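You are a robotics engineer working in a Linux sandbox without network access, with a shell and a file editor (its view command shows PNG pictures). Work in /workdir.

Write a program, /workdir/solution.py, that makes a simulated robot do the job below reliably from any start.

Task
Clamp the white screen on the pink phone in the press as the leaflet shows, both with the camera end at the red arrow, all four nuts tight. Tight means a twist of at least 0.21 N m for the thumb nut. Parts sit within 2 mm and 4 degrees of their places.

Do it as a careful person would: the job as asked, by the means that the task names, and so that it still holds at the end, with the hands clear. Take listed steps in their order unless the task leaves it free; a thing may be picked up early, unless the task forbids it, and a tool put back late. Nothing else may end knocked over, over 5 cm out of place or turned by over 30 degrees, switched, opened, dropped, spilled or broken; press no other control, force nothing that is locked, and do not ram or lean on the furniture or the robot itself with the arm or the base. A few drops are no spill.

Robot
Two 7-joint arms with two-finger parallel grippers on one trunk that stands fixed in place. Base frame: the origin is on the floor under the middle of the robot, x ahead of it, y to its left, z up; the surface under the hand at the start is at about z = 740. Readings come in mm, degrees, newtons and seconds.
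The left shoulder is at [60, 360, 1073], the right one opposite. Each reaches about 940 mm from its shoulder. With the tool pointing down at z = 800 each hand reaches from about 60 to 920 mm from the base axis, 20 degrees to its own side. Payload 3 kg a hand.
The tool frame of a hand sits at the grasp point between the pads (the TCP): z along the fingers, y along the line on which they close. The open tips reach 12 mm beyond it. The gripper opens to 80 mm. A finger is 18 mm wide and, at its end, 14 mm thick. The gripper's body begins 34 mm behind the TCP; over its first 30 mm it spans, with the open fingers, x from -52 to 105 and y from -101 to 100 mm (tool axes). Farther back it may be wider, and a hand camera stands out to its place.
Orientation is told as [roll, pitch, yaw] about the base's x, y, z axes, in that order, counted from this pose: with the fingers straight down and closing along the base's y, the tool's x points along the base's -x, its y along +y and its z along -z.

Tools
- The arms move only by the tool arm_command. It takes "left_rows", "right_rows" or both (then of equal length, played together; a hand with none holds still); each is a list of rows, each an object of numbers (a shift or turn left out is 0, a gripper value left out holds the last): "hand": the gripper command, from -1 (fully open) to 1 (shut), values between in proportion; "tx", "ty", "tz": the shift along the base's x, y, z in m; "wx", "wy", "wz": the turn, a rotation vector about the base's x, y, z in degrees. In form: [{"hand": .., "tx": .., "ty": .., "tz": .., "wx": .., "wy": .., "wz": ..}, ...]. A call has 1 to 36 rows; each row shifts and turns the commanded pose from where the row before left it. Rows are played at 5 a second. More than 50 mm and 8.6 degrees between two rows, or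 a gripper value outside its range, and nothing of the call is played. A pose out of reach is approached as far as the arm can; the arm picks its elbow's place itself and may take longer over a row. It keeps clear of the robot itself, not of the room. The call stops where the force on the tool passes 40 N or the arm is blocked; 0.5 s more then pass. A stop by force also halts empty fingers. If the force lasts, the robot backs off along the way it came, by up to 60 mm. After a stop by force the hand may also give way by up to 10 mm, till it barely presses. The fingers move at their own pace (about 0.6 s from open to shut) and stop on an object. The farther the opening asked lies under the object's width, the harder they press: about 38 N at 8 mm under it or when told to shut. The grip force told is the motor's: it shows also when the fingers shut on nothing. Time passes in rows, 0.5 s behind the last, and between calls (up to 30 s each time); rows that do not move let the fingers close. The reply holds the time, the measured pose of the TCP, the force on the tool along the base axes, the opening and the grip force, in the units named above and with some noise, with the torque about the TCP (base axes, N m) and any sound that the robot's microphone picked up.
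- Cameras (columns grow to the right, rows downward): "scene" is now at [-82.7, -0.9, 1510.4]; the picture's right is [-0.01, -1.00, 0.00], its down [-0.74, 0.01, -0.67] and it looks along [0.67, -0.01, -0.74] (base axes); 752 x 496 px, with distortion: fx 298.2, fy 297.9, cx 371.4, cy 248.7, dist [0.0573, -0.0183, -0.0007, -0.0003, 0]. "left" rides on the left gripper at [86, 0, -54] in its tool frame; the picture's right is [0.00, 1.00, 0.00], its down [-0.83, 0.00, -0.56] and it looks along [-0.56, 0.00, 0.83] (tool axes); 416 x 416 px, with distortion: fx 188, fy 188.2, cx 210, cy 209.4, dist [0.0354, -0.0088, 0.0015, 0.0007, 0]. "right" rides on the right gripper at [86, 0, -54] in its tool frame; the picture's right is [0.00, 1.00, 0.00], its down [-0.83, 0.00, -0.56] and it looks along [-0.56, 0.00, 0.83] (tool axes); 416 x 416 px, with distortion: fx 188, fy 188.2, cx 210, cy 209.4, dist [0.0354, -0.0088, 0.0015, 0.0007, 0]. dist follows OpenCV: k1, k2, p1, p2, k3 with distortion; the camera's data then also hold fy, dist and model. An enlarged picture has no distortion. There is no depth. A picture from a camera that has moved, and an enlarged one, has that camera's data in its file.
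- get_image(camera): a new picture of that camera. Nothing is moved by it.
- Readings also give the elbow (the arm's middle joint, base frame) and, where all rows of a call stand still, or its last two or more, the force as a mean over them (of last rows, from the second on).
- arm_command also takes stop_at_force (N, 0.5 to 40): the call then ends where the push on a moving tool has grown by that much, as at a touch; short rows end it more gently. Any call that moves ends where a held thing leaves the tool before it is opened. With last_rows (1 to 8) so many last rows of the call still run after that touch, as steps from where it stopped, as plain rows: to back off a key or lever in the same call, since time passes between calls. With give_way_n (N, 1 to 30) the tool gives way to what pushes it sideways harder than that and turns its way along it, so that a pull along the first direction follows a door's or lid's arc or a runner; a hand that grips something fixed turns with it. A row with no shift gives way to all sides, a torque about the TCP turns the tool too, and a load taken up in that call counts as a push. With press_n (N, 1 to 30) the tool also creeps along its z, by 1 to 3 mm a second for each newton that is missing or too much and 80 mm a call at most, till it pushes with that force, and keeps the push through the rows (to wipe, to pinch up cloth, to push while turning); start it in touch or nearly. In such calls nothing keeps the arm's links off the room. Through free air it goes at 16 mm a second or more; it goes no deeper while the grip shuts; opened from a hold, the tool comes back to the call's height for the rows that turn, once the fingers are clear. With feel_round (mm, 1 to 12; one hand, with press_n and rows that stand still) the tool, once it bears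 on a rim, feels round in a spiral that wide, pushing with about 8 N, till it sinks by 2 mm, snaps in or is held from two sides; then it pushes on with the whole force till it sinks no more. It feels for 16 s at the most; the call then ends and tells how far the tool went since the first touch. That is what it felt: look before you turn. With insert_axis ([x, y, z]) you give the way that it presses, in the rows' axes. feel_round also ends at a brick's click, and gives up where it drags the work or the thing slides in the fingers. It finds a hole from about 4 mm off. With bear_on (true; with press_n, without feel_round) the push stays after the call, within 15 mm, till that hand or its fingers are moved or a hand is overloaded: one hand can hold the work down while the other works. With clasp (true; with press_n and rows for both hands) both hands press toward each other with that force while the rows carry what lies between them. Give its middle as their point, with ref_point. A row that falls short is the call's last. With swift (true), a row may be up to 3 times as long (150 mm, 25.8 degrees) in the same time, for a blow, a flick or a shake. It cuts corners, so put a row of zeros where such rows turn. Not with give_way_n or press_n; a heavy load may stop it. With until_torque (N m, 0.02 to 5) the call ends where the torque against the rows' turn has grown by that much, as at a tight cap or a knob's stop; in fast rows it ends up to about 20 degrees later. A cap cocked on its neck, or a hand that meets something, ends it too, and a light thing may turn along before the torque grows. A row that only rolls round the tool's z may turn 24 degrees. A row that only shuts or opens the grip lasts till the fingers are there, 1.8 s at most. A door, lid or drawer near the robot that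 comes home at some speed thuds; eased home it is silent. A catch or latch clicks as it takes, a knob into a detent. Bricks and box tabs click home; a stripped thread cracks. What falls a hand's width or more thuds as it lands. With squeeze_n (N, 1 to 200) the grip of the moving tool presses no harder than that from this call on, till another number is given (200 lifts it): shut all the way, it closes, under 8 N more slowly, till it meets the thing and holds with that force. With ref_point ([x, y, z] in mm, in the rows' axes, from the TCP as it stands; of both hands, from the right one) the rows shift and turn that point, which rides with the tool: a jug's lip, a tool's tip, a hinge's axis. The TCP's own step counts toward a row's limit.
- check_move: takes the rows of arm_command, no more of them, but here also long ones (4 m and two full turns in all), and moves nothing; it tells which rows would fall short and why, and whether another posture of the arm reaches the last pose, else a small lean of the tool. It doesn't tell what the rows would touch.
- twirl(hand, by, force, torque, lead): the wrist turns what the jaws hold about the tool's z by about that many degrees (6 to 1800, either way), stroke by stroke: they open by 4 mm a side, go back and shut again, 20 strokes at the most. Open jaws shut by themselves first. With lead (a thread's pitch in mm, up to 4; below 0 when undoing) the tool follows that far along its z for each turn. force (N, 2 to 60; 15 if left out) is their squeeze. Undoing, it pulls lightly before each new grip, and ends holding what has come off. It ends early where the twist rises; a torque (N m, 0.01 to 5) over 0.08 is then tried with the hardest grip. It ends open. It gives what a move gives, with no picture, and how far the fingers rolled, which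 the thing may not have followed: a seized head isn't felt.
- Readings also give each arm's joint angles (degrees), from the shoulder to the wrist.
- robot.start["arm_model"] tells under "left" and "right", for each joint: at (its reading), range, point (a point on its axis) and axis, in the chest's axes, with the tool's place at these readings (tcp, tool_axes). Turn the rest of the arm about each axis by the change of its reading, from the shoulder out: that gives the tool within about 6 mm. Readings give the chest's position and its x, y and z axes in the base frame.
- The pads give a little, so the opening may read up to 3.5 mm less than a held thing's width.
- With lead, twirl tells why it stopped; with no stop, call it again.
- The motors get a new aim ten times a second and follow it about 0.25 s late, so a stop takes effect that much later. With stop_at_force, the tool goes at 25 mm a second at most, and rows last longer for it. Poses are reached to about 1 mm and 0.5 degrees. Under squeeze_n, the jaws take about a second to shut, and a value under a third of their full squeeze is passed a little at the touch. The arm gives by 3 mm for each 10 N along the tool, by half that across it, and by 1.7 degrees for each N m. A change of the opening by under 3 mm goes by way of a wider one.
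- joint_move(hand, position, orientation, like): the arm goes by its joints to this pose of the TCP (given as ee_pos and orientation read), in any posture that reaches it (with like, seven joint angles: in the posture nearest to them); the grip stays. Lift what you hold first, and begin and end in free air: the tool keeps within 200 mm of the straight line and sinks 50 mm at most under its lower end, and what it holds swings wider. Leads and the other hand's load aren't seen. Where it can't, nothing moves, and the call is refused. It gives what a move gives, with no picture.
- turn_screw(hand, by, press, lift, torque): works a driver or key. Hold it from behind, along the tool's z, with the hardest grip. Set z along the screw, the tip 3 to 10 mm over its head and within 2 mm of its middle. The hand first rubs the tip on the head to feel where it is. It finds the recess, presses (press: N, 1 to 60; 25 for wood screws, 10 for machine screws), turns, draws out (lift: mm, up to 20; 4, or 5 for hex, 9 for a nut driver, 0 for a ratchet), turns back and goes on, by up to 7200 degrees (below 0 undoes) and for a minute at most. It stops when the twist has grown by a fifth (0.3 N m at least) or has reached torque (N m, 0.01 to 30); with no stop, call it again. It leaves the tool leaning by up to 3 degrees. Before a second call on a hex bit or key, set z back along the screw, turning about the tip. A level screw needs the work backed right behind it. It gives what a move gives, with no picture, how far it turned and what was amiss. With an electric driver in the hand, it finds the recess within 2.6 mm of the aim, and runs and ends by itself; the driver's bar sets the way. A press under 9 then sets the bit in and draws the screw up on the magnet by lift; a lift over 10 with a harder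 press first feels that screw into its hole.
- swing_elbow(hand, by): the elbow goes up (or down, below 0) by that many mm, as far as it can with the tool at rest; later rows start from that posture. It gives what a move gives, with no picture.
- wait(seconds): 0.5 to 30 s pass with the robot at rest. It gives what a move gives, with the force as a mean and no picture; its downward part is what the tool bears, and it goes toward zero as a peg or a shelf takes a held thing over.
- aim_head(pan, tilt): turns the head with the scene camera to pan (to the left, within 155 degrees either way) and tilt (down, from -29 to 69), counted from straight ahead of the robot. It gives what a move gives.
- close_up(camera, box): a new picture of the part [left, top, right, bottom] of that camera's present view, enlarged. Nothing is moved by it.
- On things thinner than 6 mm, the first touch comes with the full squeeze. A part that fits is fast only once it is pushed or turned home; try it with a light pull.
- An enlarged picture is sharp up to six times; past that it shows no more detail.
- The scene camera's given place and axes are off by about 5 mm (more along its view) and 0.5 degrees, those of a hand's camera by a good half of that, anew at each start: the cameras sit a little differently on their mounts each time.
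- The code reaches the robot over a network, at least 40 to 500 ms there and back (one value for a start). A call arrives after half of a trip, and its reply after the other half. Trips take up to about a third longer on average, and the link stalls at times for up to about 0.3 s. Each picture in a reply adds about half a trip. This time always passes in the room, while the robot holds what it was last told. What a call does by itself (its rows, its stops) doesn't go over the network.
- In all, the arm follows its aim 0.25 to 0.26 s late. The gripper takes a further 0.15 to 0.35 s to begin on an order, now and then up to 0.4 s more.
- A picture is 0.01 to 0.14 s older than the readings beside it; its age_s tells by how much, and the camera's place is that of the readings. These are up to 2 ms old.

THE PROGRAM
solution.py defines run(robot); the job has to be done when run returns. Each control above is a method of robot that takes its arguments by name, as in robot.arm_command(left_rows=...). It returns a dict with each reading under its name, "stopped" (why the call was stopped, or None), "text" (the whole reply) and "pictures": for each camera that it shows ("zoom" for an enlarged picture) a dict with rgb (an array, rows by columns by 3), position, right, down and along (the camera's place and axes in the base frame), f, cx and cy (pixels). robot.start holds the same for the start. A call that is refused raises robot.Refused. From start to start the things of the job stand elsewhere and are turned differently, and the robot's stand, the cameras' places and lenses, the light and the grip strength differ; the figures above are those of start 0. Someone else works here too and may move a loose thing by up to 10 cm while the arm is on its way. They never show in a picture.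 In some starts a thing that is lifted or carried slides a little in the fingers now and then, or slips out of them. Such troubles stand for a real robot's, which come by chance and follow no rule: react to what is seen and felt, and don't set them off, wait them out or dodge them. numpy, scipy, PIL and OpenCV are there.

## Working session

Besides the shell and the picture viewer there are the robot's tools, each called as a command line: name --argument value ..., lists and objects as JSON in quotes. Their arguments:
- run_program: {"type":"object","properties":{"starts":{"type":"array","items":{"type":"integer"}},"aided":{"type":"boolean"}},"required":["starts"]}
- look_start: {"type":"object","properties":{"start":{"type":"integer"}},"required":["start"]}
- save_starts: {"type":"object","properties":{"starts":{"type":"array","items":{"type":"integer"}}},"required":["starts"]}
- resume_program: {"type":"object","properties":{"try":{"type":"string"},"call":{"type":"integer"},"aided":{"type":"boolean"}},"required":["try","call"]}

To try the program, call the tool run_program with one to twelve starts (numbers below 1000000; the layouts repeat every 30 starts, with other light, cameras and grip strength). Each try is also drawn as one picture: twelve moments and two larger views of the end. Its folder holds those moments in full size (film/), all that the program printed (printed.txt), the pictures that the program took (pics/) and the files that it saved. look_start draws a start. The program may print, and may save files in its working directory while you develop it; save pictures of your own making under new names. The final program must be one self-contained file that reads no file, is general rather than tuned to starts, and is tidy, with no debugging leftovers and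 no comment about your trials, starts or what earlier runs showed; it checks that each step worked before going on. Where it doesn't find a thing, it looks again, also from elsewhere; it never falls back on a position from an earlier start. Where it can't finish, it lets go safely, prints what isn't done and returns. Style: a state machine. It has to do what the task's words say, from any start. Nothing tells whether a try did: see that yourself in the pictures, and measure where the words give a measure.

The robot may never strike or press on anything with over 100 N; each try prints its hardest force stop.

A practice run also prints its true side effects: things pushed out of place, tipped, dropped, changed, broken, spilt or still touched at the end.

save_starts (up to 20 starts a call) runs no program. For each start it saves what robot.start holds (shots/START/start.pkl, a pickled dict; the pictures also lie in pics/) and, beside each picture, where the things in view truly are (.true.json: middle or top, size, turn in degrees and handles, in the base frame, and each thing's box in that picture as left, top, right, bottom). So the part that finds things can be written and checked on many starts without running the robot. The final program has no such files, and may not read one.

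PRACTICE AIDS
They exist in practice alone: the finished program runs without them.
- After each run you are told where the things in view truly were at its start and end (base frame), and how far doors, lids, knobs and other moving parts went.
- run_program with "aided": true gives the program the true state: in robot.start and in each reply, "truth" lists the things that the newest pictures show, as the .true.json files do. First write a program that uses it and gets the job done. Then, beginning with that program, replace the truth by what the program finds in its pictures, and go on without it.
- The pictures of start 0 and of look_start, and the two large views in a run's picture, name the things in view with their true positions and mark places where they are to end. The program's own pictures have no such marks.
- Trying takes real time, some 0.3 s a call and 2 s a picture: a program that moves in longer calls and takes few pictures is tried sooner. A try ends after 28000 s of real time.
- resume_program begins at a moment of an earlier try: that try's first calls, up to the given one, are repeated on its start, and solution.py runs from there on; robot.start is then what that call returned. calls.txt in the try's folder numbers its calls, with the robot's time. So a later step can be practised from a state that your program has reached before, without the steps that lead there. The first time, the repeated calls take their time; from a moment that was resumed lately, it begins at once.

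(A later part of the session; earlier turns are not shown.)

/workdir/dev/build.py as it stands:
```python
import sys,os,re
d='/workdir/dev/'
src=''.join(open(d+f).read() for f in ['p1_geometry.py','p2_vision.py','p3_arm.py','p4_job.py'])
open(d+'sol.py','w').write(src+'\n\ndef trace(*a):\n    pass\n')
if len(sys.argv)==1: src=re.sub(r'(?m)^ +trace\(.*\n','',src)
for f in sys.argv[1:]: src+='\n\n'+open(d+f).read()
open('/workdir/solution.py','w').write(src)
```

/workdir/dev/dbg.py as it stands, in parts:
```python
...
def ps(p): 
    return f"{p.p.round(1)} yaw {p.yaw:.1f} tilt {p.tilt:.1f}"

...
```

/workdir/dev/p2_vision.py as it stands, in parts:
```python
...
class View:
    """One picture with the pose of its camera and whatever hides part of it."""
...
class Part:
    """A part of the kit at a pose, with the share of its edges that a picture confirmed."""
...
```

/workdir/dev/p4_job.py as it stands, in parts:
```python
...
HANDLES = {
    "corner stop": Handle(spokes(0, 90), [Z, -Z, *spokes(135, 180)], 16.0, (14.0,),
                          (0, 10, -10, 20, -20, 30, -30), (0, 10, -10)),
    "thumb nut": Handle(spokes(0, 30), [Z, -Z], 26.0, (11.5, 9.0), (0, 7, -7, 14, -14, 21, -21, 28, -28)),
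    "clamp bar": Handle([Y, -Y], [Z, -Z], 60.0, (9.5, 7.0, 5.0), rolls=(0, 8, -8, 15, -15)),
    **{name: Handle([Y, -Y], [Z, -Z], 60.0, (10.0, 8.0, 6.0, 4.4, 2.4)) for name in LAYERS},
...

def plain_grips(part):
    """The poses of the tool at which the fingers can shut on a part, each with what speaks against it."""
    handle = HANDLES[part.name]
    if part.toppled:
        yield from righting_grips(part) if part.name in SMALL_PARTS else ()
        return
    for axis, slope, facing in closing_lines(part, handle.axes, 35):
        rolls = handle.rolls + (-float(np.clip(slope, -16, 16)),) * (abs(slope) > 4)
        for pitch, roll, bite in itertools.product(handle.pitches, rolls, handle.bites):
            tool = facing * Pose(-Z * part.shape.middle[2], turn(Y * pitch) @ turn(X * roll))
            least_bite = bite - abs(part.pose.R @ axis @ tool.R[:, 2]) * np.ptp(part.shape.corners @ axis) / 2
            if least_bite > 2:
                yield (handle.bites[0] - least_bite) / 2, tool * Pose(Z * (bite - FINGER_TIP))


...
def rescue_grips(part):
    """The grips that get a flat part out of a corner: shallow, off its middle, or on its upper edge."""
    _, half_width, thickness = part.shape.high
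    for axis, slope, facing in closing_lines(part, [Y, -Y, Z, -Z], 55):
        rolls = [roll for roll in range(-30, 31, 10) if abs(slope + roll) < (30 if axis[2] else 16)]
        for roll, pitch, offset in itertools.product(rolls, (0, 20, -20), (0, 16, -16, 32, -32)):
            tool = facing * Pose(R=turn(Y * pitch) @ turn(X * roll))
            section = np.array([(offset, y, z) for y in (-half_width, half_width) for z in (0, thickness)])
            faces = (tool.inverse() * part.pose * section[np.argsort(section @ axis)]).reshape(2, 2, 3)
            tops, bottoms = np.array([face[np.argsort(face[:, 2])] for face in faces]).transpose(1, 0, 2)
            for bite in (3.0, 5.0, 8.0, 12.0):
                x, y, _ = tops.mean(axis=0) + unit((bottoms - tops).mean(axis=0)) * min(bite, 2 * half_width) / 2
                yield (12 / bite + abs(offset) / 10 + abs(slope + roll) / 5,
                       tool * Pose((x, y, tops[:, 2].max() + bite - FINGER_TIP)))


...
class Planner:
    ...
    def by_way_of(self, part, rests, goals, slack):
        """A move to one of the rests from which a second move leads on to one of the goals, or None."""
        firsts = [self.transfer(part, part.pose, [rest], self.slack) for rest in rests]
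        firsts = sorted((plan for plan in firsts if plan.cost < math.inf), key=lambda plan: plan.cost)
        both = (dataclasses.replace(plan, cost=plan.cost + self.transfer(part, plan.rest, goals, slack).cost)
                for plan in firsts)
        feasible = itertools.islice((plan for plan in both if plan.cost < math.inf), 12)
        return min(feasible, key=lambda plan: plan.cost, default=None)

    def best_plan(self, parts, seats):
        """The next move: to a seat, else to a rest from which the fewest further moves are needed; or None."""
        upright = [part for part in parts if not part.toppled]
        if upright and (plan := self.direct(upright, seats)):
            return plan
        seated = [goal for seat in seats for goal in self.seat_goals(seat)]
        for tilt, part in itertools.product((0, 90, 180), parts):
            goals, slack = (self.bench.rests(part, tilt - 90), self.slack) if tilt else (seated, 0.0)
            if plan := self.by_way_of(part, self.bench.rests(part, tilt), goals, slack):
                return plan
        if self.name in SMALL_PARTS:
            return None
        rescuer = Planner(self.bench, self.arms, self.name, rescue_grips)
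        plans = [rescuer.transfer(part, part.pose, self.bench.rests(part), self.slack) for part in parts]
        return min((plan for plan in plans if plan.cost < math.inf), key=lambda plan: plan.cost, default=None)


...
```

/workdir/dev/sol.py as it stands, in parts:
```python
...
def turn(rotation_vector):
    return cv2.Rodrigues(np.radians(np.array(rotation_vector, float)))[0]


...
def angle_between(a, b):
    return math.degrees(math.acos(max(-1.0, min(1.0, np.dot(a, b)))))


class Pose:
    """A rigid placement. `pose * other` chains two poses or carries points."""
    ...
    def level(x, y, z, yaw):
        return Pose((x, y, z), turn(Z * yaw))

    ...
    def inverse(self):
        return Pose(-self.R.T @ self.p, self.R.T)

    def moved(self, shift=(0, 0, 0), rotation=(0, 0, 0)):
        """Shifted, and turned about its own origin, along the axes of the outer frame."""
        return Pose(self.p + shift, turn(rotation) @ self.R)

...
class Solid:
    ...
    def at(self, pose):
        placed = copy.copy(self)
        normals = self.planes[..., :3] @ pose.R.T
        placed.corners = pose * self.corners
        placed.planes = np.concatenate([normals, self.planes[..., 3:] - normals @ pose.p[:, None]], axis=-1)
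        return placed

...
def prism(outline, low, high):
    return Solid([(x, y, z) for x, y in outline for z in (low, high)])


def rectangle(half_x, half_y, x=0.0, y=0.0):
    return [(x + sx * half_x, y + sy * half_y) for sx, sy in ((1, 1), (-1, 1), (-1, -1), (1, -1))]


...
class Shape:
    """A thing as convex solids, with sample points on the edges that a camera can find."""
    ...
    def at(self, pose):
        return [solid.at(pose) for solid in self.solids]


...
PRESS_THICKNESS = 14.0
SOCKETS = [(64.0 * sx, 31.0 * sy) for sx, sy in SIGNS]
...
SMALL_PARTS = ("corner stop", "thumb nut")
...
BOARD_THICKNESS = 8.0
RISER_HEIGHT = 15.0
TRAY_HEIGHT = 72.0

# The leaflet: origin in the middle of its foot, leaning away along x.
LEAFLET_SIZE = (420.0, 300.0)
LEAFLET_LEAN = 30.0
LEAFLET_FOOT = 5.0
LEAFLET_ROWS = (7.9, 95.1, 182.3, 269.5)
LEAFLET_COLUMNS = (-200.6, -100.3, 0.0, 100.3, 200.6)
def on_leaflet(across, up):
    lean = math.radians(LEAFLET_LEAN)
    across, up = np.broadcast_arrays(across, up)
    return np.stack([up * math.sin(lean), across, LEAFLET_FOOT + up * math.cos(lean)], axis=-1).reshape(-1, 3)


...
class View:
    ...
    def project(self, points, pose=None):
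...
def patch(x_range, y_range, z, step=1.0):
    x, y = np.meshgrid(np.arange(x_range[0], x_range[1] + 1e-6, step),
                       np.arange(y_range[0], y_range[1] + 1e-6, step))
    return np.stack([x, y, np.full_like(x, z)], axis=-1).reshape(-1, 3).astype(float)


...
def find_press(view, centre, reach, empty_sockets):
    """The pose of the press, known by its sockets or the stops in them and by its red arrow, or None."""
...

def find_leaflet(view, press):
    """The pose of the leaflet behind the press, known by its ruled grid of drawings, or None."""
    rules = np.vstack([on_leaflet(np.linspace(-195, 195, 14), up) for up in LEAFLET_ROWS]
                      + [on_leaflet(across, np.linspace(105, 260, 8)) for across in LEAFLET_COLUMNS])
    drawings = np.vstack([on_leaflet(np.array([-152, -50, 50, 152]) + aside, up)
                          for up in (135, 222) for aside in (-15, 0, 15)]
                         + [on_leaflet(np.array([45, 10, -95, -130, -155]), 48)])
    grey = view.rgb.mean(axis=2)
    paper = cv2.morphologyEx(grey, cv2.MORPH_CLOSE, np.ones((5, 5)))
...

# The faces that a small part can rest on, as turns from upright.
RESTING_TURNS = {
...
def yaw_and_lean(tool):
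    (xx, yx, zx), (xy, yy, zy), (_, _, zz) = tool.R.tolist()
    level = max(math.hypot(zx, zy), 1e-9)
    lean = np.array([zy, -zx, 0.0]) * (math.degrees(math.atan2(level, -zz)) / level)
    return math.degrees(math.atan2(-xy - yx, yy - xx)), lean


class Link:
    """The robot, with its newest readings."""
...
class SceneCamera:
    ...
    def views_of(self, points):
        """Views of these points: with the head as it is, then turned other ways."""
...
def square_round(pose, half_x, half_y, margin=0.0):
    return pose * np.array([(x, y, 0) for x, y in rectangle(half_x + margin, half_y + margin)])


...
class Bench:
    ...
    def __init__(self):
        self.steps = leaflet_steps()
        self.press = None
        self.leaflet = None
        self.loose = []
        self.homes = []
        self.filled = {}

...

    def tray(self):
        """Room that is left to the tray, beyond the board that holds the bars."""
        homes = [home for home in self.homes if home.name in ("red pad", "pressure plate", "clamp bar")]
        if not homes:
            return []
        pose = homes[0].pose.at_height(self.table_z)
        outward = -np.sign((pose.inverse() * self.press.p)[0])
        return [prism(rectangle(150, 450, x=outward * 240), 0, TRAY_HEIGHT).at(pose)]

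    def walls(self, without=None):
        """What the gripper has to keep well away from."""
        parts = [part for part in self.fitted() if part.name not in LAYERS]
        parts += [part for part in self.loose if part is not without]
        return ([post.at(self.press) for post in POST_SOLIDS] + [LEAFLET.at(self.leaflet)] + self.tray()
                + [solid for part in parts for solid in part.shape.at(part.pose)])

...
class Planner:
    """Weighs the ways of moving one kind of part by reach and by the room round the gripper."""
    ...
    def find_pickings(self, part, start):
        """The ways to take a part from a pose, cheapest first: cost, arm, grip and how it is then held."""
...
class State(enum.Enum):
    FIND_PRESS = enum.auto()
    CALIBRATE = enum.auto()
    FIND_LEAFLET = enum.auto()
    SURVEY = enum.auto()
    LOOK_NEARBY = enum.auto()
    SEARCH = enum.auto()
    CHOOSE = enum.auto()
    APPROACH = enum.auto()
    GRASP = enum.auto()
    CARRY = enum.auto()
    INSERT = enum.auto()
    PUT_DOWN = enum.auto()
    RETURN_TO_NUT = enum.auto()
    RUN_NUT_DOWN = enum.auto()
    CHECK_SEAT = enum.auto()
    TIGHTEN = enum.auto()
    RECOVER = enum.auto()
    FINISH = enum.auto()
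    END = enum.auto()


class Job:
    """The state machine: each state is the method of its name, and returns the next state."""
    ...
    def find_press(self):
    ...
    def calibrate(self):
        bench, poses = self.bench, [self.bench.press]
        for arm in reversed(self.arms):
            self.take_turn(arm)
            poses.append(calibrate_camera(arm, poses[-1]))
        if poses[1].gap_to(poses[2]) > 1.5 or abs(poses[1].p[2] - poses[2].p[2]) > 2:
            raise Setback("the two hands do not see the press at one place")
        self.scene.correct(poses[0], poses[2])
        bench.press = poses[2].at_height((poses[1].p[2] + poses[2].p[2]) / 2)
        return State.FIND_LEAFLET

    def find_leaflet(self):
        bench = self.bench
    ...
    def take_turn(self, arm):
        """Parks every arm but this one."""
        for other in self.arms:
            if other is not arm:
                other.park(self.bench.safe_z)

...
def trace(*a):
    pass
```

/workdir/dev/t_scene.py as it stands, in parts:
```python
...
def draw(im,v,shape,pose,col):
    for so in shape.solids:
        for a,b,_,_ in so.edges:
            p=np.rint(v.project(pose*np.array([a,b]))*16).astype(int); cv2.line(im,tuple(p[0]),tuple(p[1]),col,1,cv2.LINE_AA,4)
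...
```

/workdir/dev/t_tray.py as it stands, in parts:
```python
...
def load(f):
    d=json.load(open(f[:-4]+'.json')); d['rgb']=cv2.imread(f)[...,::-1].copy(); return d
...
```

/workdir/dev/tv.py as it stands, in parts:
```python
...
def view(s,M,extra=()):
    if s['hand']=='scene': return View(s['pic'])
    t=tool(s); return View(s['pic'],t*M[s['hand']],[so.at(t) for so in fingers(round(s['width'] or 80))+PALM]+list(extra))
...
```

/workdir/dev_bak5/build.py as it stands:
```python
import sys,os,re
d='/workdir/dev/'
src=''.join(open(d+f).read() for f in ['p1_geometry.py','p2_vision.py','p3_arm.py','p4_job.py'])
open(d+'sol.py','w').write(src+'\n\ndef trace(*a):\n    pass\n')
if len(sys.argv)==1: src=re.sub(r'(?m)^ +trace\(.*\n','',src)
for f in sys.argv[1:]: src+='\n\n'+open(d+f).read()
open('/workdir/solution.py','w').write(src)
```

View /tmp/m.png

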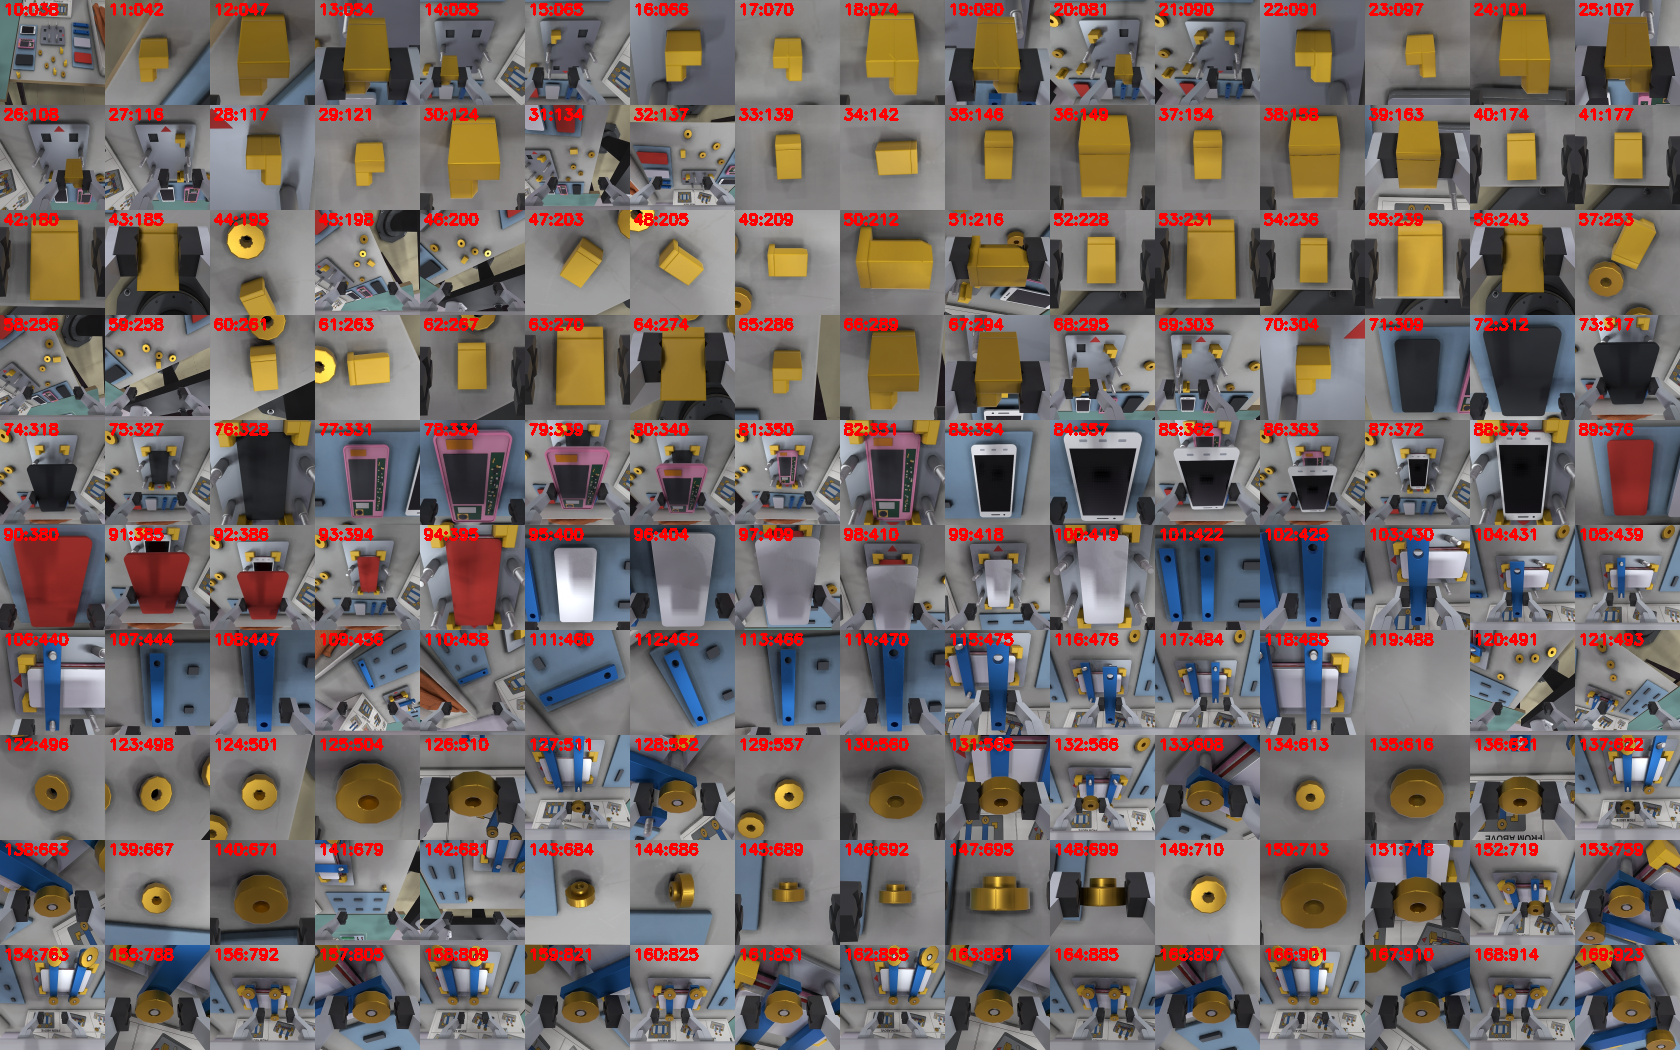

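```bash
cd /workdir/dev; python3 - <<'E'
def sub(f,a,b):
    s=open(f).read(); assert s.count(a)==1,(f,a,s.count(a)); open(f,'w').write(s.replace(a,b))
sub('p1_geometry.py','''RISER_HEIGHT = 15.0
TRAY_HEIGHT = 72.0
''','''RISER_HEIGHT = 15.0

# The tray beside the work: origin in the middle of its underside, x along its length.
TRAY_HALF_SIZE = (274.0, 144.0)
TRAY_HEIGHT = 73.0
TRAY = prism(rectangle(*np.add(TRAY_HALF_SIZE, 4)), 0, TRAY_HEIGHT)
''')
s=open('p2_vision.py').read()
a=s.index('def find_leaflet'); b=s.index('# The faces that a small part can rest on')
s=s[:a]+'''def best_placing(view, around, reach, step, yaws, score):
    """The best score among a grid of level poses, and that pose.

    score(read) rates the poses at once; read(image, points) gives the image at these points for each of them.
    """
    places = patch((-reach[0], reach[0]), (-reach[1], reach[1]), 0, step) + around
    scored = []
    for yaw in yaws:
        def read(image, points):
            pixels = view.project(points @ turn(Z * yaw).T + places[:, None]).astype(np.float32)
            return cv2.remap(image, pixels[..., 0], pixels[..., 1], cv2.INTER_LINEAR, borderMode=cv2.BORDER_REPLICATE)
        scores = score(read)
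        scored.append((scores.max(), yaw, *places[scores.argmax()]))
    value, yaw, x, y, z = max(scored)
    return value, Pose.level(x, y, z, yaw)


def find_leaflet(view, press):
    """The pose of the leaflet behind the press, known by its ruled grid of drawings, or None."""
    rules = np.vstack([on_leaflet(np.linspace(-195, 195, 14), up) for up in LEAFLET_ROWS]
                      + [on_leaflet(across, np.linspace(105, 260, 8)) for across in LEAFLET_COLUMNS])
    drawings = np.vstack([on_leaflet(np.array([-152, -50, 50, 152]) + aside, up)
                          for up in (135, 222) for aside in (-15, 0, 15)]
                         + [on_leaflet(np.array([45, 10, -95, -130, -155]), 48)])
    grey = view.rgb.mean(axis=2)
    paper = cv2.morphologyEx(grey, cv2.MORPH_CLOSE, np.ones((5, 5)))
    line = np.minimum((paper - grey) / (paper + 5), 0.06) / 0.06

    def contrast(read):
        lanes = np.quantile(read(paper, rules), 0.2, axis=1)
        return (lanes - read(grey, drawings).mean(axis=1)) / (lanes + 30)

    def ruled(read):
        return read(line, rules).mean(axis=1) + contrast(read)

    behind = press.p + (210, 0, -PRESS_THICKNESS)
    _, pose = best_placing(view, behind, (150, 240), 10, np.arange(-27, 28, 3), contrast)
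    _, pose = best_placing(view, pose.p, (30, 16), 2, pose.yaw + np.arange(-8, 8.1, 1), ruled)
    value, pose = best_placing(view, pose.p, (3, 3), 0.5, pose.yaw + np.arange(-1, 1.1, 0.25), ruled)
    return pose if value > 0.8 else None


def find_tray(view, around):
    """The pose of the tray near a place, known by its thin bright rim, or None."""
    half_x, half_y = TRAY_HALF_SIZE
    along = np.linspace(-0.85, 0.85, 20)
    sides = [np.array([(share * half_x, y, TRAY_HEIGHT) for share in along]) for y in (half_y, -half_y)]
    sides.append(np.array([(-half_x, share * half_y, TRAY_HEIGHT) for share in along]))
    white = view.rgb.min(axis=2)
    ridge = np.tanh(15 * cv2.morphologyEx(white, cv2.MORPH_TOPHAT, np.ones((9, 9))) / (white + 20))
    ridge = cv2.copyMakeBorder(ridge[8:-8, 8:-8], *[8] * 4, cv2.BORDER_CONSTANT)

    def on_rim(image):
        return lambda read: np.cbrt(np.prod([read(image, side).mean(axis=1) for side in sides], axis=0))

    _, pose = best_placing(view, around, (120, 120), 6, range(-12, 13), on_rim(cv2.dilate(ridge, np.ones((5, 5)))))
    value, pose = best_placing(view, pose.p, (8, 8), 1, pose.yaw + np.arange(-1.5, 1.6, 0.25), on_rim(ridge))
    trace('tray', pose, value)
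    return pose if value > 0.45 else None


'''+s[b:]
open('p2_vision.py','w').write(s)
sub('p4_job.py','''        self.leaflet = None
''','''        self.leaflet = None
        self.tray = None
''')
sub('p4_job.py','''    def tray(self):
        """Room that is left to the tray, beyond the board that holds the bars."""
''','''    def tray_room(self):
        """The tray; if it has not been made out, all the room beyond the board that holds the bars."""
        if self.tray:
            return [TRAY.at(self.tray)]
''')
sub('p4_job.py','+ self.tray()\n','+ self.tray_room()\n')
sub('p4_job.py','''    FIND_LEAFLET = enum.auto()
''','''    FIND_TRAY = enum.auto()
    FIND_LEAFLET = enum.auto()
''')
sub('p4_job.py','''        return State.FIND_LEAFLET

''','''        return State.FIND_TRAY

    def find_tray(self):
        bench = self.bench
        self.take_turn(None)
        beside = Pose(bench.press * (470, 0, -PRESS_THICKNESS))
        views = self.scene.views_of(square_round(beside.moved(Z * TRAY_HEIGHT), *TRAY_HALF_SIZE, margin=90))
        bench.tray = next(filter(None, (find_tray(view, beside.p) for view in views)), None)
        return State.FIND_LEAFLET

''')
E
cat > x15.py <<'E'
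def run(robot):
    job=Job(robot); job.find_press(); job.find_tray(); b=job.bench
    print('rel',b.tray and (b.tray.p-b.press.p).round(1),'press',ps(b.press))
Link.call=_call
E
python3 build.py dbg.py x15.py; awk 'length>120' sol.py
```

```text
(no output)
```

run_program --starts '[23,22,25,18,1,5]' --aided true

```text
start 23: the program ran to its end; ended at 12 s after 6 calls; force stops 0; side effects: none; picture: runs/035_start23/film.png
truly, at the start (base frame, mm): corner stop middle [392.0, 107.0, 755.0], turned -175.0 degrees; corner stop middle [390.0, 39.0, 755.0], turned -10.0 degrees; corner stop middle [517.0, -223.0, 755.0], turned -90.0 degrees; corner stop middle [488.0, 52.0, 755.0], turned 99.0 degrees; black rubber pad middle [444.0, 298.0, 757.0], turned -90.0 degrees; pink phone body middle [544.0, 298.0, 759.0], turned -90.0 degrees; white phone screen middle [644.0, 298.0, 756.0], turned -90.0 degrees; red rubber pad middle [440.0, -125.0, 757.0], turned -90.0 degrees; pressure plate middle [535.0, -125.0, 760.0], turned -90.0 degrees; clamp bar middle [610.0, -125.0, 760.0], turned -90.0 degrees; clamp bar middle [665.0, -125.0, 760.0], turned -90.0 degrees; thumb nut middle [509.0, 153.0, 747.0], turned -121.0 degrees; thumb nut middle [425.0, 187.0, 747.0], turned -160.0 degrees; thumb nut middle [446.0, 66.0, 747.0], turned 91.0 degrees; thumb nut middle [488.0, -8.0, 747.0], turned 177.0 degrees; press parts board middle [540.0, -125.0, 747.0], turned -90.0 degrees
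truly, at the end (base frame, mm): corner stop middle [392.0, 107.0, 755.0], turned -175.0 degrees; corner stop middle [390.0, 39.0, 755.0], turned -10.0 degrees; corner stop middle [517.0, -223.0, 755.0], turned -90.0 degrees; corner stop middle [488.0, 52.0, 755.0], turned 99.0 degrees; black rubber pad middle [444.0, 298.0, 757.0], turned -90.0 degrees; pink phone body middle [544.0, 298.0, 759.0], turned -90.0 degrees; white phone screen middle [644.0, 298.0, 756.0], turned -90.0 degrees; red rubber pad middle [440.0, -125.0, 757.0], turned -90.0 degrees; pressure plate middle [535.0, -125.0, 760.0], turned -90.0 degrees; clamp bar middle [610.0, -125.0, 760.0], turned -90.0 degrees; clamp bar middle [665.0, -125.0, 760.0], turned -90.0 degrees; thumb nut middle [509.0, 153.0, 747.0], turned -121.0 degrees; thumb nut middle [425.0, 187.0, 747.0], turned -160.0 degrees; thumb nut middle [446.0, 66.0, 747.0], turned 91.0 degrees; thumb nut middle [488.0, -8.0, 747.0], turned 177.0 degrees; orange staff t-shirt middle [637.0, -387.0, 765.0]
== find_press [0s real, 1 cpu]
== find_tray [15s real, 4 cpu]
# tray [ 649.1 -395.1  740. ] yaw -0.8 tilt 0.0 q0.87
rel [  27.6 -472.9  -14. ] press [621.5  77.8 754. ] yaw -91.0 tilt 0.0

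start 22: the program ran to its end; ended at 13 s after 6 calls; force stops 0; side effects: none; picture: runs/035_start22/film.png
truly, at the start (base frame, mm): corner stop middle [451.0, -140.0, 755.0], turned -69.0 degrees; corner stop middle [355.0, 142.0, 755.0], turned 62.0 degrees; corner stop middle [356.0, -226.0, 755.0], turned 26.0 degrees; corner stop middle [400.0, 8.0, 755.0], turned -177.0 degrees; black rubber pad middle [440.0, 141.0, 757.0], turned -91.0 degrees; pink phone body middle [540.0, 140.0, 759.0], turned -91.0 degrees; white phone screen middle [640.0, 138.0, 756.0], turned -91.0 degrees; red rubber pad middle [462.0, -304.0, 757.0], turned -89.0 degrees; pressure plate middle [557.0, -302.0, 760.0], turned -89.0 degrees; clamp bar middle [632.0, -300.0, 760.0], turned -89.0 degrees; clamp bar middle [687.0, -299.0, 760.0], turned -89.0 degrees; thumb nut middle [482.0, 30.0, 747.0], turned -97.0 degrees; thumb nut middle [455.0, -33.0, 747.0], turned 65.0 degrees; thumb nut middle [474.0, -92.0, 747.0], turned -25.0 degrees; thumb nut middle [510.0, -158.0, 747.0], turned -65.0 degrees; press parts board middle [562.0, -302.0, 747.0], turned -89.0 degrees
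truly, at the end (base frame, mm): corner stop middle [451.0, -140.0, 755.0], turned -69.0 degrees; corner stop middle [355.0, 142.0, 755.0], turned 62.0 degrees; corner stop middle [356.0, -226.0, 755.0], turned 26.0 degrees; corner stop middle [400.0, 8.0, 755.0], turned -177.0 degrees; black rubber pad middle [440.0, 141.0, 757.0], turned -91.0 degrees; pink phone body middle [540.0, 140.0, 759.0], turned -91.0 degrees; white phone screen middle [640.0, 138.0, 756.0], turned -91.0 degrees; red rubber pad middle [462.0, -304.0, 757.0], turned -89.0 degrees; pressure plate middle [557.0, -302.0, 760.0], turned -89.0 degrees; clamp bar middle [632.0, -300.0, 760.0], turned -89.0 degrees; clamp bar middle [687.0, -299.0, 760.0], turned -89.0 degrees; thumb nut middle [482.0, 30.0, 747.0], turned -97.0 degrees; thumb nut middle [455.0, -33.0, 747.0], turned 65.0 degrees; thumb nut middle [474.0, -92.0, 747.0], turned -25.0 degrees; thumb nut middle [510.0, -158.0, 747.0], turned -65.0 degrees; orange staff t-shirt middle [637.0, -537.0, 765.0]
== find_press [0s real, 1 cpu]
== find_tray [12s real, 4 cpu]
# tray [ 664. -548.  740.] yaw 0.0 tilt 0.0 q0.77
rel [  33.1 -480.   -14. ] press [630.8 -68.  754. ] yaw -90.3 tilt 0.0

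start 25: the program ran to its end; ended at 12 s after 6 calls; force stops 0; side effects: none; picture: runs/035_start25/film.png
truly, at the start (base frame, mm): corner stop middle [463.0, -73.0, 755.0], turned 91.0 degrees; corner stop middle [482.0, 79.0, 755.0], turned -119.0 degrees; corner stop middle [530.0, -41.0, 755.0], turned 180.0 degrees; corner stop middle [547.0, -84.0, 755.0], turned 146.0 degrees; black rubber pad middle [540.0, 185.0, 757.0], turned -90.0 degrees; pink phone body middle [640.0, 185.0, 759.0], turned -90.0 degrees; white phone screen middle [740.0, 185.0, 756.0], turned -90.0 degrees; red rubber pad middle [518.0, -228.0, 757.0], turned -92.0 degrees; pressure plate middle [613.0, -232.0, 760.0], turned -92.0 degrees; clamp bar middle [688.0, -234.0, 760.0], turned -92.0 degrees; clamp bar middle [743.0, -236.0, 760.0], turned -92.0 degrees; thumb nut middle [548.0, 34.0, 747.0], turned -88.0 degrees; thumb nut middle [612.0, 40.0, 747.0], turned 0.0 degrees; thumb nut middle [594.0, -8.0, 747.0], turned -84.0 degrees; thumb nut middle [487.0, -33.0, 747.0], turned 179.0 degrees; press parts board middle [618.0, -232.0, 747.0], turned -92.0 degrees
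truly, at the end (base frame, mm): corner stop middle [463.0, -73.0, 755.0], turned 91.0 degrees; corner stop middle [482.0, 79.0, 755.0], turned -119.0 degrees; corner stop middle [530.0, -41.0, 755.0], turned 180.0 degrees; corner stop middle [547.0, -84.0, 755.0], turned 146.0 degrees; black rubber pad middle [540.0, 185.0, 757.0], turned -90.0 degrees; pink phone body middle [640.0, 185.0, 759.0], turned -90.0 degrees; white phone screen middle [740.0, 185.0, 756.0], turned -90.0 degrees; red rubber pad middle [518.0, -228.0, 757.0], turned -92.0 degrees; pressure plate middle [613.0, -232.0, 760.0], turned -92.0 degrees; clamp bar middle [688.0, -234.0, 760.0], turned -92.0 degrees; clamp bar middle [743.0, -236.0, 760.0], turned -92.0 degrees; thumb nut middle [548.0, 34.0, 747.0], turned -88.0 degrees; thumb nut middle [612.0, 40.0, 747.0], turned 0.0 degrees; thumb nut middle [594.0, -8.0, 747.0], turned -84.0 degrees; thumb nut middle [487.0, -33.0, 747.0], turned 179.0 degrees; orange staff t-shirt middle [737.0, -487.0, 765.0]
== find_press [0s real, 1 cpu]
== find_tray [14s real, 4 cpu]
# tray [ 756.8 -497.2  740. ] yaw 0.8 tilt 0.0 q0.73
rel [  39.9 -479.   -14. ] press [717.  -18.2 754. ] yaw -89.5 tilt 0.0

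start 18: the program ran to its end; ended at 12 s after 6 calls; force stops 0; side effects: none; picture: runs/035_start18/film.png
truly, at the start (base frame, mm): corner stop middle [591.0, 81.0, 755.0], turned -118.0 degrees; corner stop middle [456.0, 131.0, 755.0], turned -58.0 degrees; corner stop middle [553.0, -109.0, 755.0], turned 171.0 degrees; corner stop middle [514.0, 79.0, 755.0], turned -28.0 degrees; black rubber pad middle [540.0, 185.0, 757.0], turned -90.0 degrees; pink phone body middle [640.0, 185.0, 759.0], turned -90.0 degrees; white phone screen middle [740.0, 185.0, 756.0], turned -90.0 degrees; red rubber pad middle [551.0, -240.0, 757.0], turned -83.0 degrees; pressure plate middle [645.0, -228.0, 760.0], turned -83.0 degrees; clamp bar middle [719.0, -219.0, 760.0], turned -83.0 degrees; clamp bar middle [774.0, -213.0, 760.0], turned -83.0 degrees; thumb nut middle [576.0, 32.0, 747.0], turned -126.0 degrees; thumb nut middle [600.0, -24.0, 747.0], turned 132.0 degrees; thumb nut middle [506.0, -16.0, 747.0], turned 144.0 degrees; thumb nut middle [615.0, -99.0, 747.0], turned -149.0 degrees; press parts board middle [650.0, -228.0, 747.0], turned -83.0 degrees
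truly, at the end (base frame, mm): corner stop middle [591.0, 81.0, 755.0], turned -118.0 degrees; corner stop middle [456.0, 131.0, 755.0], turned -58.0 degrees; corner stop middle [553.0, -109.0, 755.0], turned 171.0 degrees; corner stop middle [514.0, 79.0, 755.0], turned -28.0 degrees; black rubber pad middle [540.0, 185.0, 757.0], turned -90.0 degrees; pink phone body middle [640.0, 185.0, 759.0], turned -90.0 degrees; white phone screen middle [740.0, 185.0, 756.0], turned -90.0 degrees; red rubber pad middle [551.0, -240.0, 757.0], turned -83.0 degrees; pressure plate middle [645.0, -228.0, 760.0], turned -83.0 degrees; clamp bar middle [719.0, -219.0, 760.0], turned -83.0 degrees; clamp bar middle [774.0, -213.0, 760.0], turned -83.0 degrees; thumb nut middle [576.0, 32.0, 747.0], turned -126.0 degrees; thumb nut middle [600.0, -24.0, 747.0], turned 132.0 degrees; thumb nut middle [506.0, -16.0, 747.0], turned 144.0 degrees; thumb nut middle [615.0, -99.0, 747.0], turned -149.0 degrees; orange staff t-shirt middle [737.0, -487.0, 765.0]
== find_press [0s real, 1 cpu]
== find_tray [15s real, 4 cpu]
# tray [ 761.1 -498.7  740. ] yaw -0.2 tilt 0.0 q0.81
rel [  37.6 -477.   -14. ] press [723.5 -21.7 754. ] yaw -89.9 tilt 0.0

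start 1: the program ran to its end; ended at 12 s after 6 calls; force stops 0; side effects: none; picture: runs/035_start1/film.png
truly, at the start (base frame, mm): corner stop middle [506.0, -85.0, 755.0], turned 66.0 degrees; corner stop middle [435.0, 44.0, 755.0], turned -43.0 degrees; corner stop middle [401.0, -63.0, 755.0], turned 80.0 degrees; corner stop middle [446.0, -3.0, 755.0], turned 17.0 degrees; black rubber pad middle [459.0, 239.0, 757.0], turned -89.0 degrees; pink phone body middle [559.0, 240.0, 759.0], turned -89.0 degrees; white phone screen middle [659.0, 241.0, 756.0], turned -89.0 degrees; red rubber pad middle [518.0, -203.0, 757.0], turned -90.0 degrees; pressure plate middle [613.0, -203.0, 760.0], turned -90.0 degrees; clamp bar middle [688.0, -203.0, 760.0], turned -90.0 degrees; clamp bar middle [743.0, -203.0, 760.0], turned -90.0 degrees; thumb nut middle [466.0, 93.0, 747.0], turned -75.0 degrees; thumb nut middle [562.0, 97.0, 747.0], turned -68.0 degrees; thumb nut middle [504.0, -6.0, 747.0], turned -79.0 degrees; thumb nut middle [564.0, 7.0, 747.0], turned -87.0 degrees; phone parts board middle [559.0, 240.0, 747.0], turned -89.0 degrees
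truly, at the end (base frame, mm): corner stop middle [506.0, -85.0, 755.0], turned 66.0 degrees; corner stop middle [435.0, 44.0, 755.0], turned -43.0 degrees; corner stop middle [401.0, -63.0, 755.0], turned 80.0 degrees; corner stop middle [446.0, -3.0, 755.0], turned 17.0 degrees; black rubber pad middle [459.0, 239.0, 757.0], turned -89.0 degrees; pink phone body middle [559.0, 240.0, 759.0], turned -89.0 degrees; white phone screen middle [659.0, 241.0, 756.0], turned -89.0 degrees; red rubber pad middle [518.0, -203.0, 757.0], turned -90.0 degrees; pressure plate middle [613.0, -203.0, 760.0], turned -90.0 degrees; clamp bar middle [688.0, -203.0, 760.0], turned -90.0 degrees; clamp bar middle [743.0, -203.0, 760.0], turned -90.0 degrees; thumb nut middle [466.0, 93.0, 747.0], turned -75.0 degrees; thumb nut middle [562.0, 97.0, 747.0], turned -68.0 degrees; thumb nut middle [504.0, -6.0, 747.0], turned -79.0 degrees; thumb nut middle [564.0, 7.0, 747.0], turned -87.0 degrees; orange staff t-shirt middle [687.0, -437.0, 765.0]
== find_press [0s real, 1 cpu]
== find_tray [14s real, 4 cpu]
# tray [ 708.3 -445.8  740. ] yaw -0.2 tilt 0.0 q0.86
rel [  32. -476.  -14.] press [676.3  30.2 754. ] yaw -90.2 tilt 0.0

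start 5: the program ran to its end; ended at 10 s after 6 calls; force stops 0; side effects: none; picture: runs/035_start5/film.png
truly, at the start (base frame, mm): corner stop middle [409.0, -171.0, 755.0], turned 65.0 degrees; corner stop middle [432.0, -90.0, 755.0], turned 14.0 degrees; corner stop middle [510.0, -144.0, 755.0], turned 16.0 degrees; corner stop middle [727.0, -291.0, 755.0], turned 61.0 degrees; black rubber pad middle [416.0, 95.0, 757.0], turned -91.0 degrees; pink phone body middle [516.0, 93.0, 759.0], turned -91.0 degrees; white phone screen middle [616.0, 91.0, 756.0], turned -91.0 degrees; red rubber pad middle [423.0, -327.0, 757.0], turned -85.0 degrees; pressure plate middle [518.0, -319.0, 760.0], turned -85.0 degrees; clamp bar middle [593.0, -313.0, 760.0], turned -85.0 degrees; clamp bar middle [648.0, -309.0, 760.0], turned -85.0 degrees; thumb nut middle [410.0, -38.0, 747.0], turned 179.0 degrees; thumb nut middle [467.0, -35.0, 747.0], turned -53.0 degrees; thumb nut middle [505.0, -96.0, 747.0], turned -30.0 degrees; thumb nut middle [467.0, -198.0, 747.0], turned 7.0 degrees; press parts board middle [523.0, -319.0, 747.0], turned -85.0 degrees
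truly, at the end (base frame, mm): corner stop middle [409.0, -171.0, 755.0], turned 65.0 degrees; corner stop middle [432.0, -90.0, 755.0], turned 14.0 degrees; corner stop middle [510.0, -144.0, 755.0], turned 16.0 degrees; corner stop middle [727.0, -291.0, 755.0], turned 61.0 degrees; black rubber pad middle [416.0, 95.0, 757.0], turned -91.0 degrees; pink phone body middle [516.0, 93.0, 759.0], turned -91.0 degrees; white phone screen middle [616.0, 91.0, 756.0], turned -91.0 degrees; red rubber pad middle [423.0, -327.0, 757.0], turned -85.0 degrees; pressure plate middle [518.0, -319.0, 760.0], turned -85.0 degrees; clamp bar middle [593.0, -313.0, 760.0], turned -85.0 degrees; clamp bar middle [648.0, -309.0, 760.0], turned -85.0 degrees; thumb nut middle [410.0, -38.0, 747.0], turned 179.0 degrees; thumb nut middle [467.0, -35.0, 747.0], turned -53.0 degrees; thumb nut middle [505.0, -96.0, 747.0], turned -30.0 degrees; thumb nut middle [467.0, -198.0, 747.0], turned 7.0 degrees; press parts board middle [523.0, -319.0, 747.0], turned -85.0 degrees
== find_press [0s real, 0 cpu]
== find_tray [12s real, 4 cpu]
# tray [ 652.1 -591.4  740. ] yaw -0.5 tilt 0.0 q0.60
rel [  36.2 -469.   -14. ] press [ 615.9 -122.4  754. ] yaw -90.2 tilt 0.0
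```

```bash
cd /workdir/dev; python3 - <<'E'
def sub(f,a,b):
    s=open(f).read(); assert s.count(a)==1,(f,a,s.count(a)); open(f,'w').write(s.replace(a,b))
s=open('p2_vision.py').read()
a=s.index('def find_tray'); b=s.index('# The faces that a small part can rest on')
s=s[:a]+'''def find_tray(view, around):
    """The pose of the tray near a place, known by its thin bright rim, or None. Its near side counts most."""
    half_x, half_y = TRAY_HALF_SIZE
    along = np.linspace(-0.85, 0.85, 20)
    near, far = (np.array([(share * half_x, y, TRAY_HEIGHT) for share in along]) for y in (half_y, -half_y))
    front = np.array([(-half_x, share * half_y, TRAY_HEIGHT) for share in along])
    white = view.rgb.min(axis=2)
    ridge = np.tanh(15 * cv2.morphologyEx(white, cv2.MORPH_TOPHAT, np.ones((9, 9))) / (white + 20))
    sharp = np.pad(ridge[8:-8, 8:-8], 8)
    broad = cv2.dilate(sharp, np.ones((5, 5)))

    def on_rim(*images):
        return lambda read: np.prod([read(*pair).mean(axis=1) for pair in zip(images, (near, far, front))], axis=0)

    _, pose = best_placing(view, around, (120, 120), 6, range(-12, 13), on_rim(broad, broad, broad))
    yaws = pose.yaw + np.arange(-1.5, 1.6, 0.1)
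    value, pose = best_placing(view, pose.p, (8, 8), 0.5, yaws, on_rim(sharp, broad, sharp))
    trace('tray', pose, value)
    return pose if value > 0.2 else None


'''+s[b:]
open('p2_vision.py','w').write(s)
E
python3 build.py dbg.py; cat > t_tray2.py <<'E'
from t_tray import *
o=[]
sol.trace=lambda t,p,q: print(f'[{q:.2f}]',end=' ')
for s in (23,22,25,18,1,5):
    fs=sorted(glob.glob(f'/workdir/runs/035_start{s}/pics/*zoom*.png'))
    v0,v=View(load(fs[0])),View(load(fs[1]))
    press=find_press(v0,np.array([620,-30,754.]),380,SOCKETS)
    t=find_tray(v,press*(470,0,-14))
    print(s,(press.inverse()*(t*np.array([(-200,144,0),(0,144,0)]))).round(1)[:,:2].tolist(),end=' wrong places: ')
    for d in ((0,200,0),(0,-200,0),(200,0,0),(-200,0,0)): find_tray(v,press*(470,0,-14)+d)
    find_tray(v0,press.p-14*Z); print()
    im=v.rgb.astype(np.uint8).copy(); draw(im,v,Shape([TRAY],spacing=50),t); o.append(cv2.resize(im,(500,330))[...,::-1])
cv2.imwrite('/tmp/m.png',np.vstack([np.hstack(o[:3]),np.hstack(o[3:])]))
E
python3 t_tray2.py
cat > t_gap.py <<'E'
from t_tray import *
import pickle,time
class R: pass
r=R(); r.start=pickle.load(open('/workdir/shots/0/start.pkl','rb'))
def bench():
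    job=Job(r); b=job.bench
    b.press=Pose.level(615,80,754,-90); b.leaflet=Pose.level(725,35,740,-1)
    L=[('corner stop',392,107,740,-175),('corner stop',390,39,740,-10),('corner stop',517,-223,740,-90),('corner stop',488,52,740,99),('black pad',444,298,755,-90),('phone',544,298,755,-90),('screen',644,298,755,-90),('red pad',440,-125,755,-90),('pressure plate',535,-125,755,-90),('clamp bar',610,-125,755,-90),('clamp bar',665,-125,755,-90),('thumb nut',509,153,740,0),('thumb nut',425,187,740,0),('thumb nut',446,66,740,0),('thumb nut',488,-8,740,0)]
    b.loose=[Part(n,Pose.level(*a)) for n,*a in L]; b.homes=[Part(p.name,p.pose) for p in b.loose]
    return job,b
if __name__=='__main__':
  for err in (0,4,8):
    o=[]
    for yaw in range(-90,0,15):
        job,b=bench(); b.tray=Pose.level(655,-396+err,740,0); p=b.loose[2]; p.pose=Pose.level(517,-223,740,yaw)
        w=Planner(b,job.arms,p.name).find_pickings(p,p.pose)
        o.append(f"{yaw}: n{len(w)}"+(f" c{w[0][0]:.1f} L{np.linalg.norm(yaw_and_lean(p.pose*w[0][2])[1]):.0f}" if w else ''))
    p=b.loose[2]=Part('thumb nut',Pose.level(517,-223,740,15)); w=Planner(b,job.arms,p.name).find_pickings(p,p.pose)
    print(err,' | '.join(o),'nut',len(w))
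E
python3 t_gap.py
```

```text
[0.91] 23 [[331.3, -164.2], [330.9, 35.8]] wrong places: [0.27] [0.17] [0.22] [0.05] [0.09] 
[0.60] 22 [[336.3, -164.3], [335.8, 35.7]] wrong places: [0.11] [0.13] [0.20] [0.07] [0.10] 
[0.70] 25 [[334.7, -163.9], [334.3, 36.1]] wrong places: [0.09] [0.14] [0.19] [0.08] [0.17] 
[0.67] 18 [[331.8, -161.8], [332.0, 38.2]] wrong places: [0.12] [0.14] [0.19] [0.08] [0.14] 
[0.77] 1 [[331.8, -165.1], [332.4, 34.9]] wrong places: [0.25] [0.17] [0.22] [0.08] [0.19] 
[0.52] 5 [[327.9, -162.6], [327.9, 37.4]] wrong places: [0.16] [0.13] [0.16] [0.04] [0.09] 
0 -90: n9 c2.0 L20 | -75: n1 c5.9 L31 | -60: n0 | -45: n0 | -30: n0 | -15: n1 c5.9 L31 nut 0
4 -90: n8 c2.6 L20 | -75: n0 | -60: n0 | -45: n0 | -30: n0 | -15: n0 nut 0
8 -90: n7 c3.6 L10 | -75: n0 | -60: n0 | -45: n0 | -30: n0 | -15: n0 nut 0
```

View /tmp/m.png

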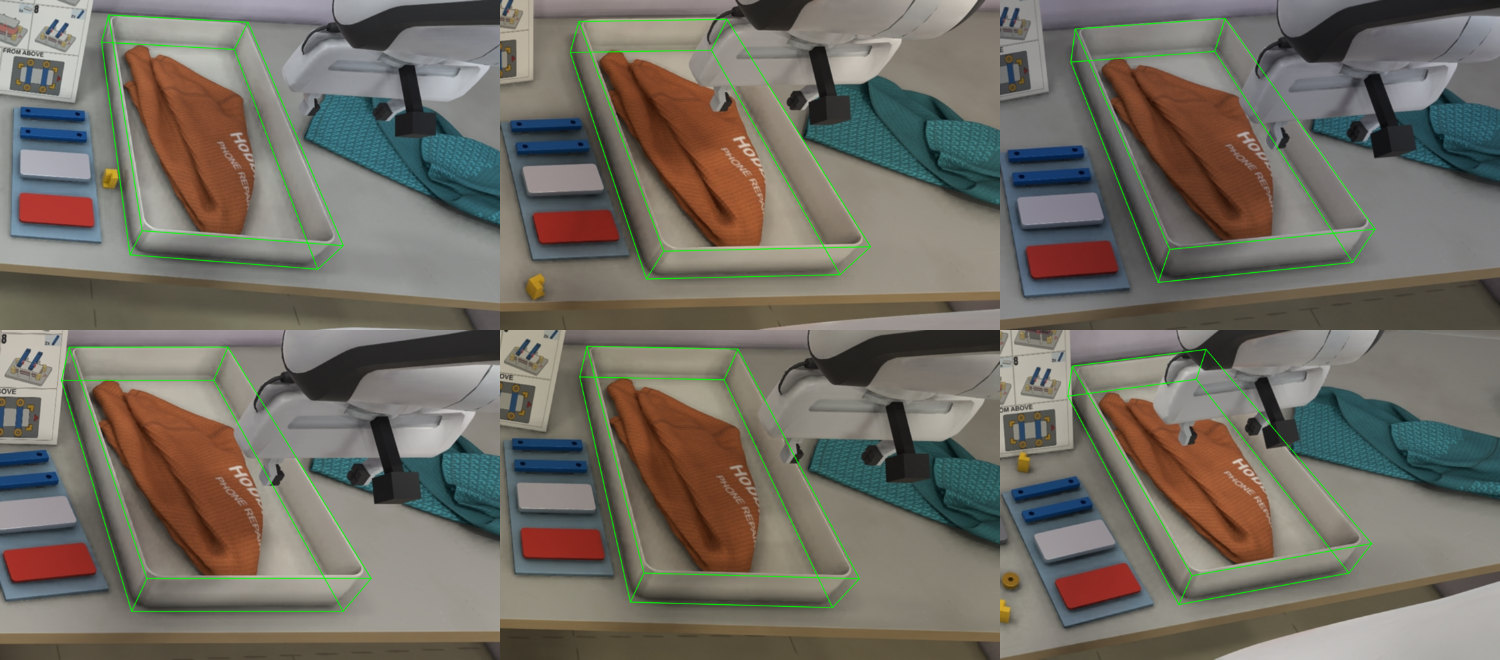

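```bash
cd /workdir/dev; python3 - <<'E'
def sub(f,a,b):
    s=open(f).read(); assert s.count(a)==1,(f,a,s.count(a)); open(f,'w').write(s.replace(a,b))
sub('p2_vision.py','value > 0.2 else','value > 0.36 else')
sub('p4_job.py','''def plain_grips(part):
    """The poses of the tool at which the fingers can shut on a part, each with what speaks against it."""
    handle = HANDLES[part.name]
''','''def plain_grips(part, **changes):
    """The poses of the tool at which the fingers can shut on a part, each with what speaks against it."""
    handle = dataclasses.replace(HANDLES[part.name], **changes)
''')
sub('p4_job.py','''    """The grips that get a flat part out of a corner: shallow, off its middle, or on its upper edge."""
''','''    """The grips that get a part out of a corner: steep, shallow, off its middle, or on its upper edge."""
    if part.name in SMALL_PARTS:
        yield from plain_grips(part, bites=(14.0, 11.0, 8.0), pitches=range(-48, 49, 8), rolls=range(-20, 21, 10))
        return
''')
sub('p4_job.py','''        if self.name in SMALL_PARTS:
            return None
        rescuer''','''        rescuer''')
sub('p4_job.py','''self.slack) for part in parts]
        return min((plan''','''self.slack)
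                 for part in (upright if self.name in SMALL_PARTS else parts)]
        return min((plan''')
E
python3 build.py dbg.py; cat > t_gap2.py <<'E'
from t_gap import *
for err in (0,4):
    o=[]
    for name,yaw in [('corner stop',y) for y in range(-90,0,15)]+[('thumb nut',15)]:
        job,b=bench(); b.tray=Pose.level(655,-396+err,740,0); p=b.loose[2]=Part(name,Pose.level(517,-223,740,yaw))
        w=Planner(b,job.arms,p.name,rescue_grips).find_pickings(p,p.pose)
        if w: t=p.pose*w[0][2]
        o.append(f"{name[:1]}{yaw}: n{len(w)}"+(f" c{w[0][0]:.1f} L{np.linalg.norm(yaw_and_lean(t)[1]):.0f} roll{90-angle_between(t.R[:,1],Z):.0f} tcp{w[0][2].p.round()}" if w else ''))
    print(err,'\n  '.join(o))
E
python3 t_gap2.py
```

```text
Traceback (most recent call last):
  File "/workdir/dev/t_gap2.py", line 6, in <module>
    w=Planner(b,job.arms,p.name,rescue_grips).find_pickings(p,p.pose)
  File "/workdir/dev/sol.py", line 1639, in find_pickings
    for doubt, tool in self.grips(lying):
                       ~~~~~~~~~~^^^^^^^
  File "/workdir/dev/sol.py", line 1525, in rescue_grips
    yield from plain_grips(part, bites=(14.0, 11.0, 8.0), pitches=range(-48, 49, 8), rolls=range(-20, 21, 10))
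  File "/workdir/dev/sol.py", line 1503, in plain_grips
    rolls = handle.rolls + (-float(np.clip(slope, -16, 16)),) * (abs(slope) > 4)
            ~~~~~~~~~~~~~^~~~~~~~~~~~~~~~~~~~~~~~~~~~~~~~~~~~~~~~~~~~~~~~~~~~~~~
TypeError: unsupported operand type(s) for +: 'range' and 'tuple'
```

```bash
cd /workdir/dev; sed -i 's/rolls=range(-20, 21, 10))/rolls=(0, 10, -10, 20, -20))/' p4_job.py; python3 build.py dbg.py; python3 t_gap2.py; awk 'length>120' sol.py
```

```text
0 c-90: n78 c1.6 L16 roll0 tcp[ 1.  0. 30.]
  c-75: n16 c6.2 L33 roll8 tcp[ 1. -0. 30.]
  c-60: n4 c10.0 L26 roll9 tcp[-2.  1. 35.]
  c-45: n0
  c-30: n3 c9.3 L19 roll-10 tcp[-1.  1. 35.]
  c-15: n20 c6.1 L33 roll-8 tcp[ 0. -1. 30.]
  t15: n2 c10.4 L32 roll0 tcp[ 1.  2. 17.]
4 c-90: n69 c1.9 L16 roll0 tcp[ 1.  0. 30.]
  c-75: n6 c8.8 L33 roll8 tcp[-1.  0. 32.]
  c-60: n0
  c-45: n0
  c-30: n0
  c-15: n9 c8.8 L33 roll-8 tcp[-0.  1. 32.]
  t15: n0
```

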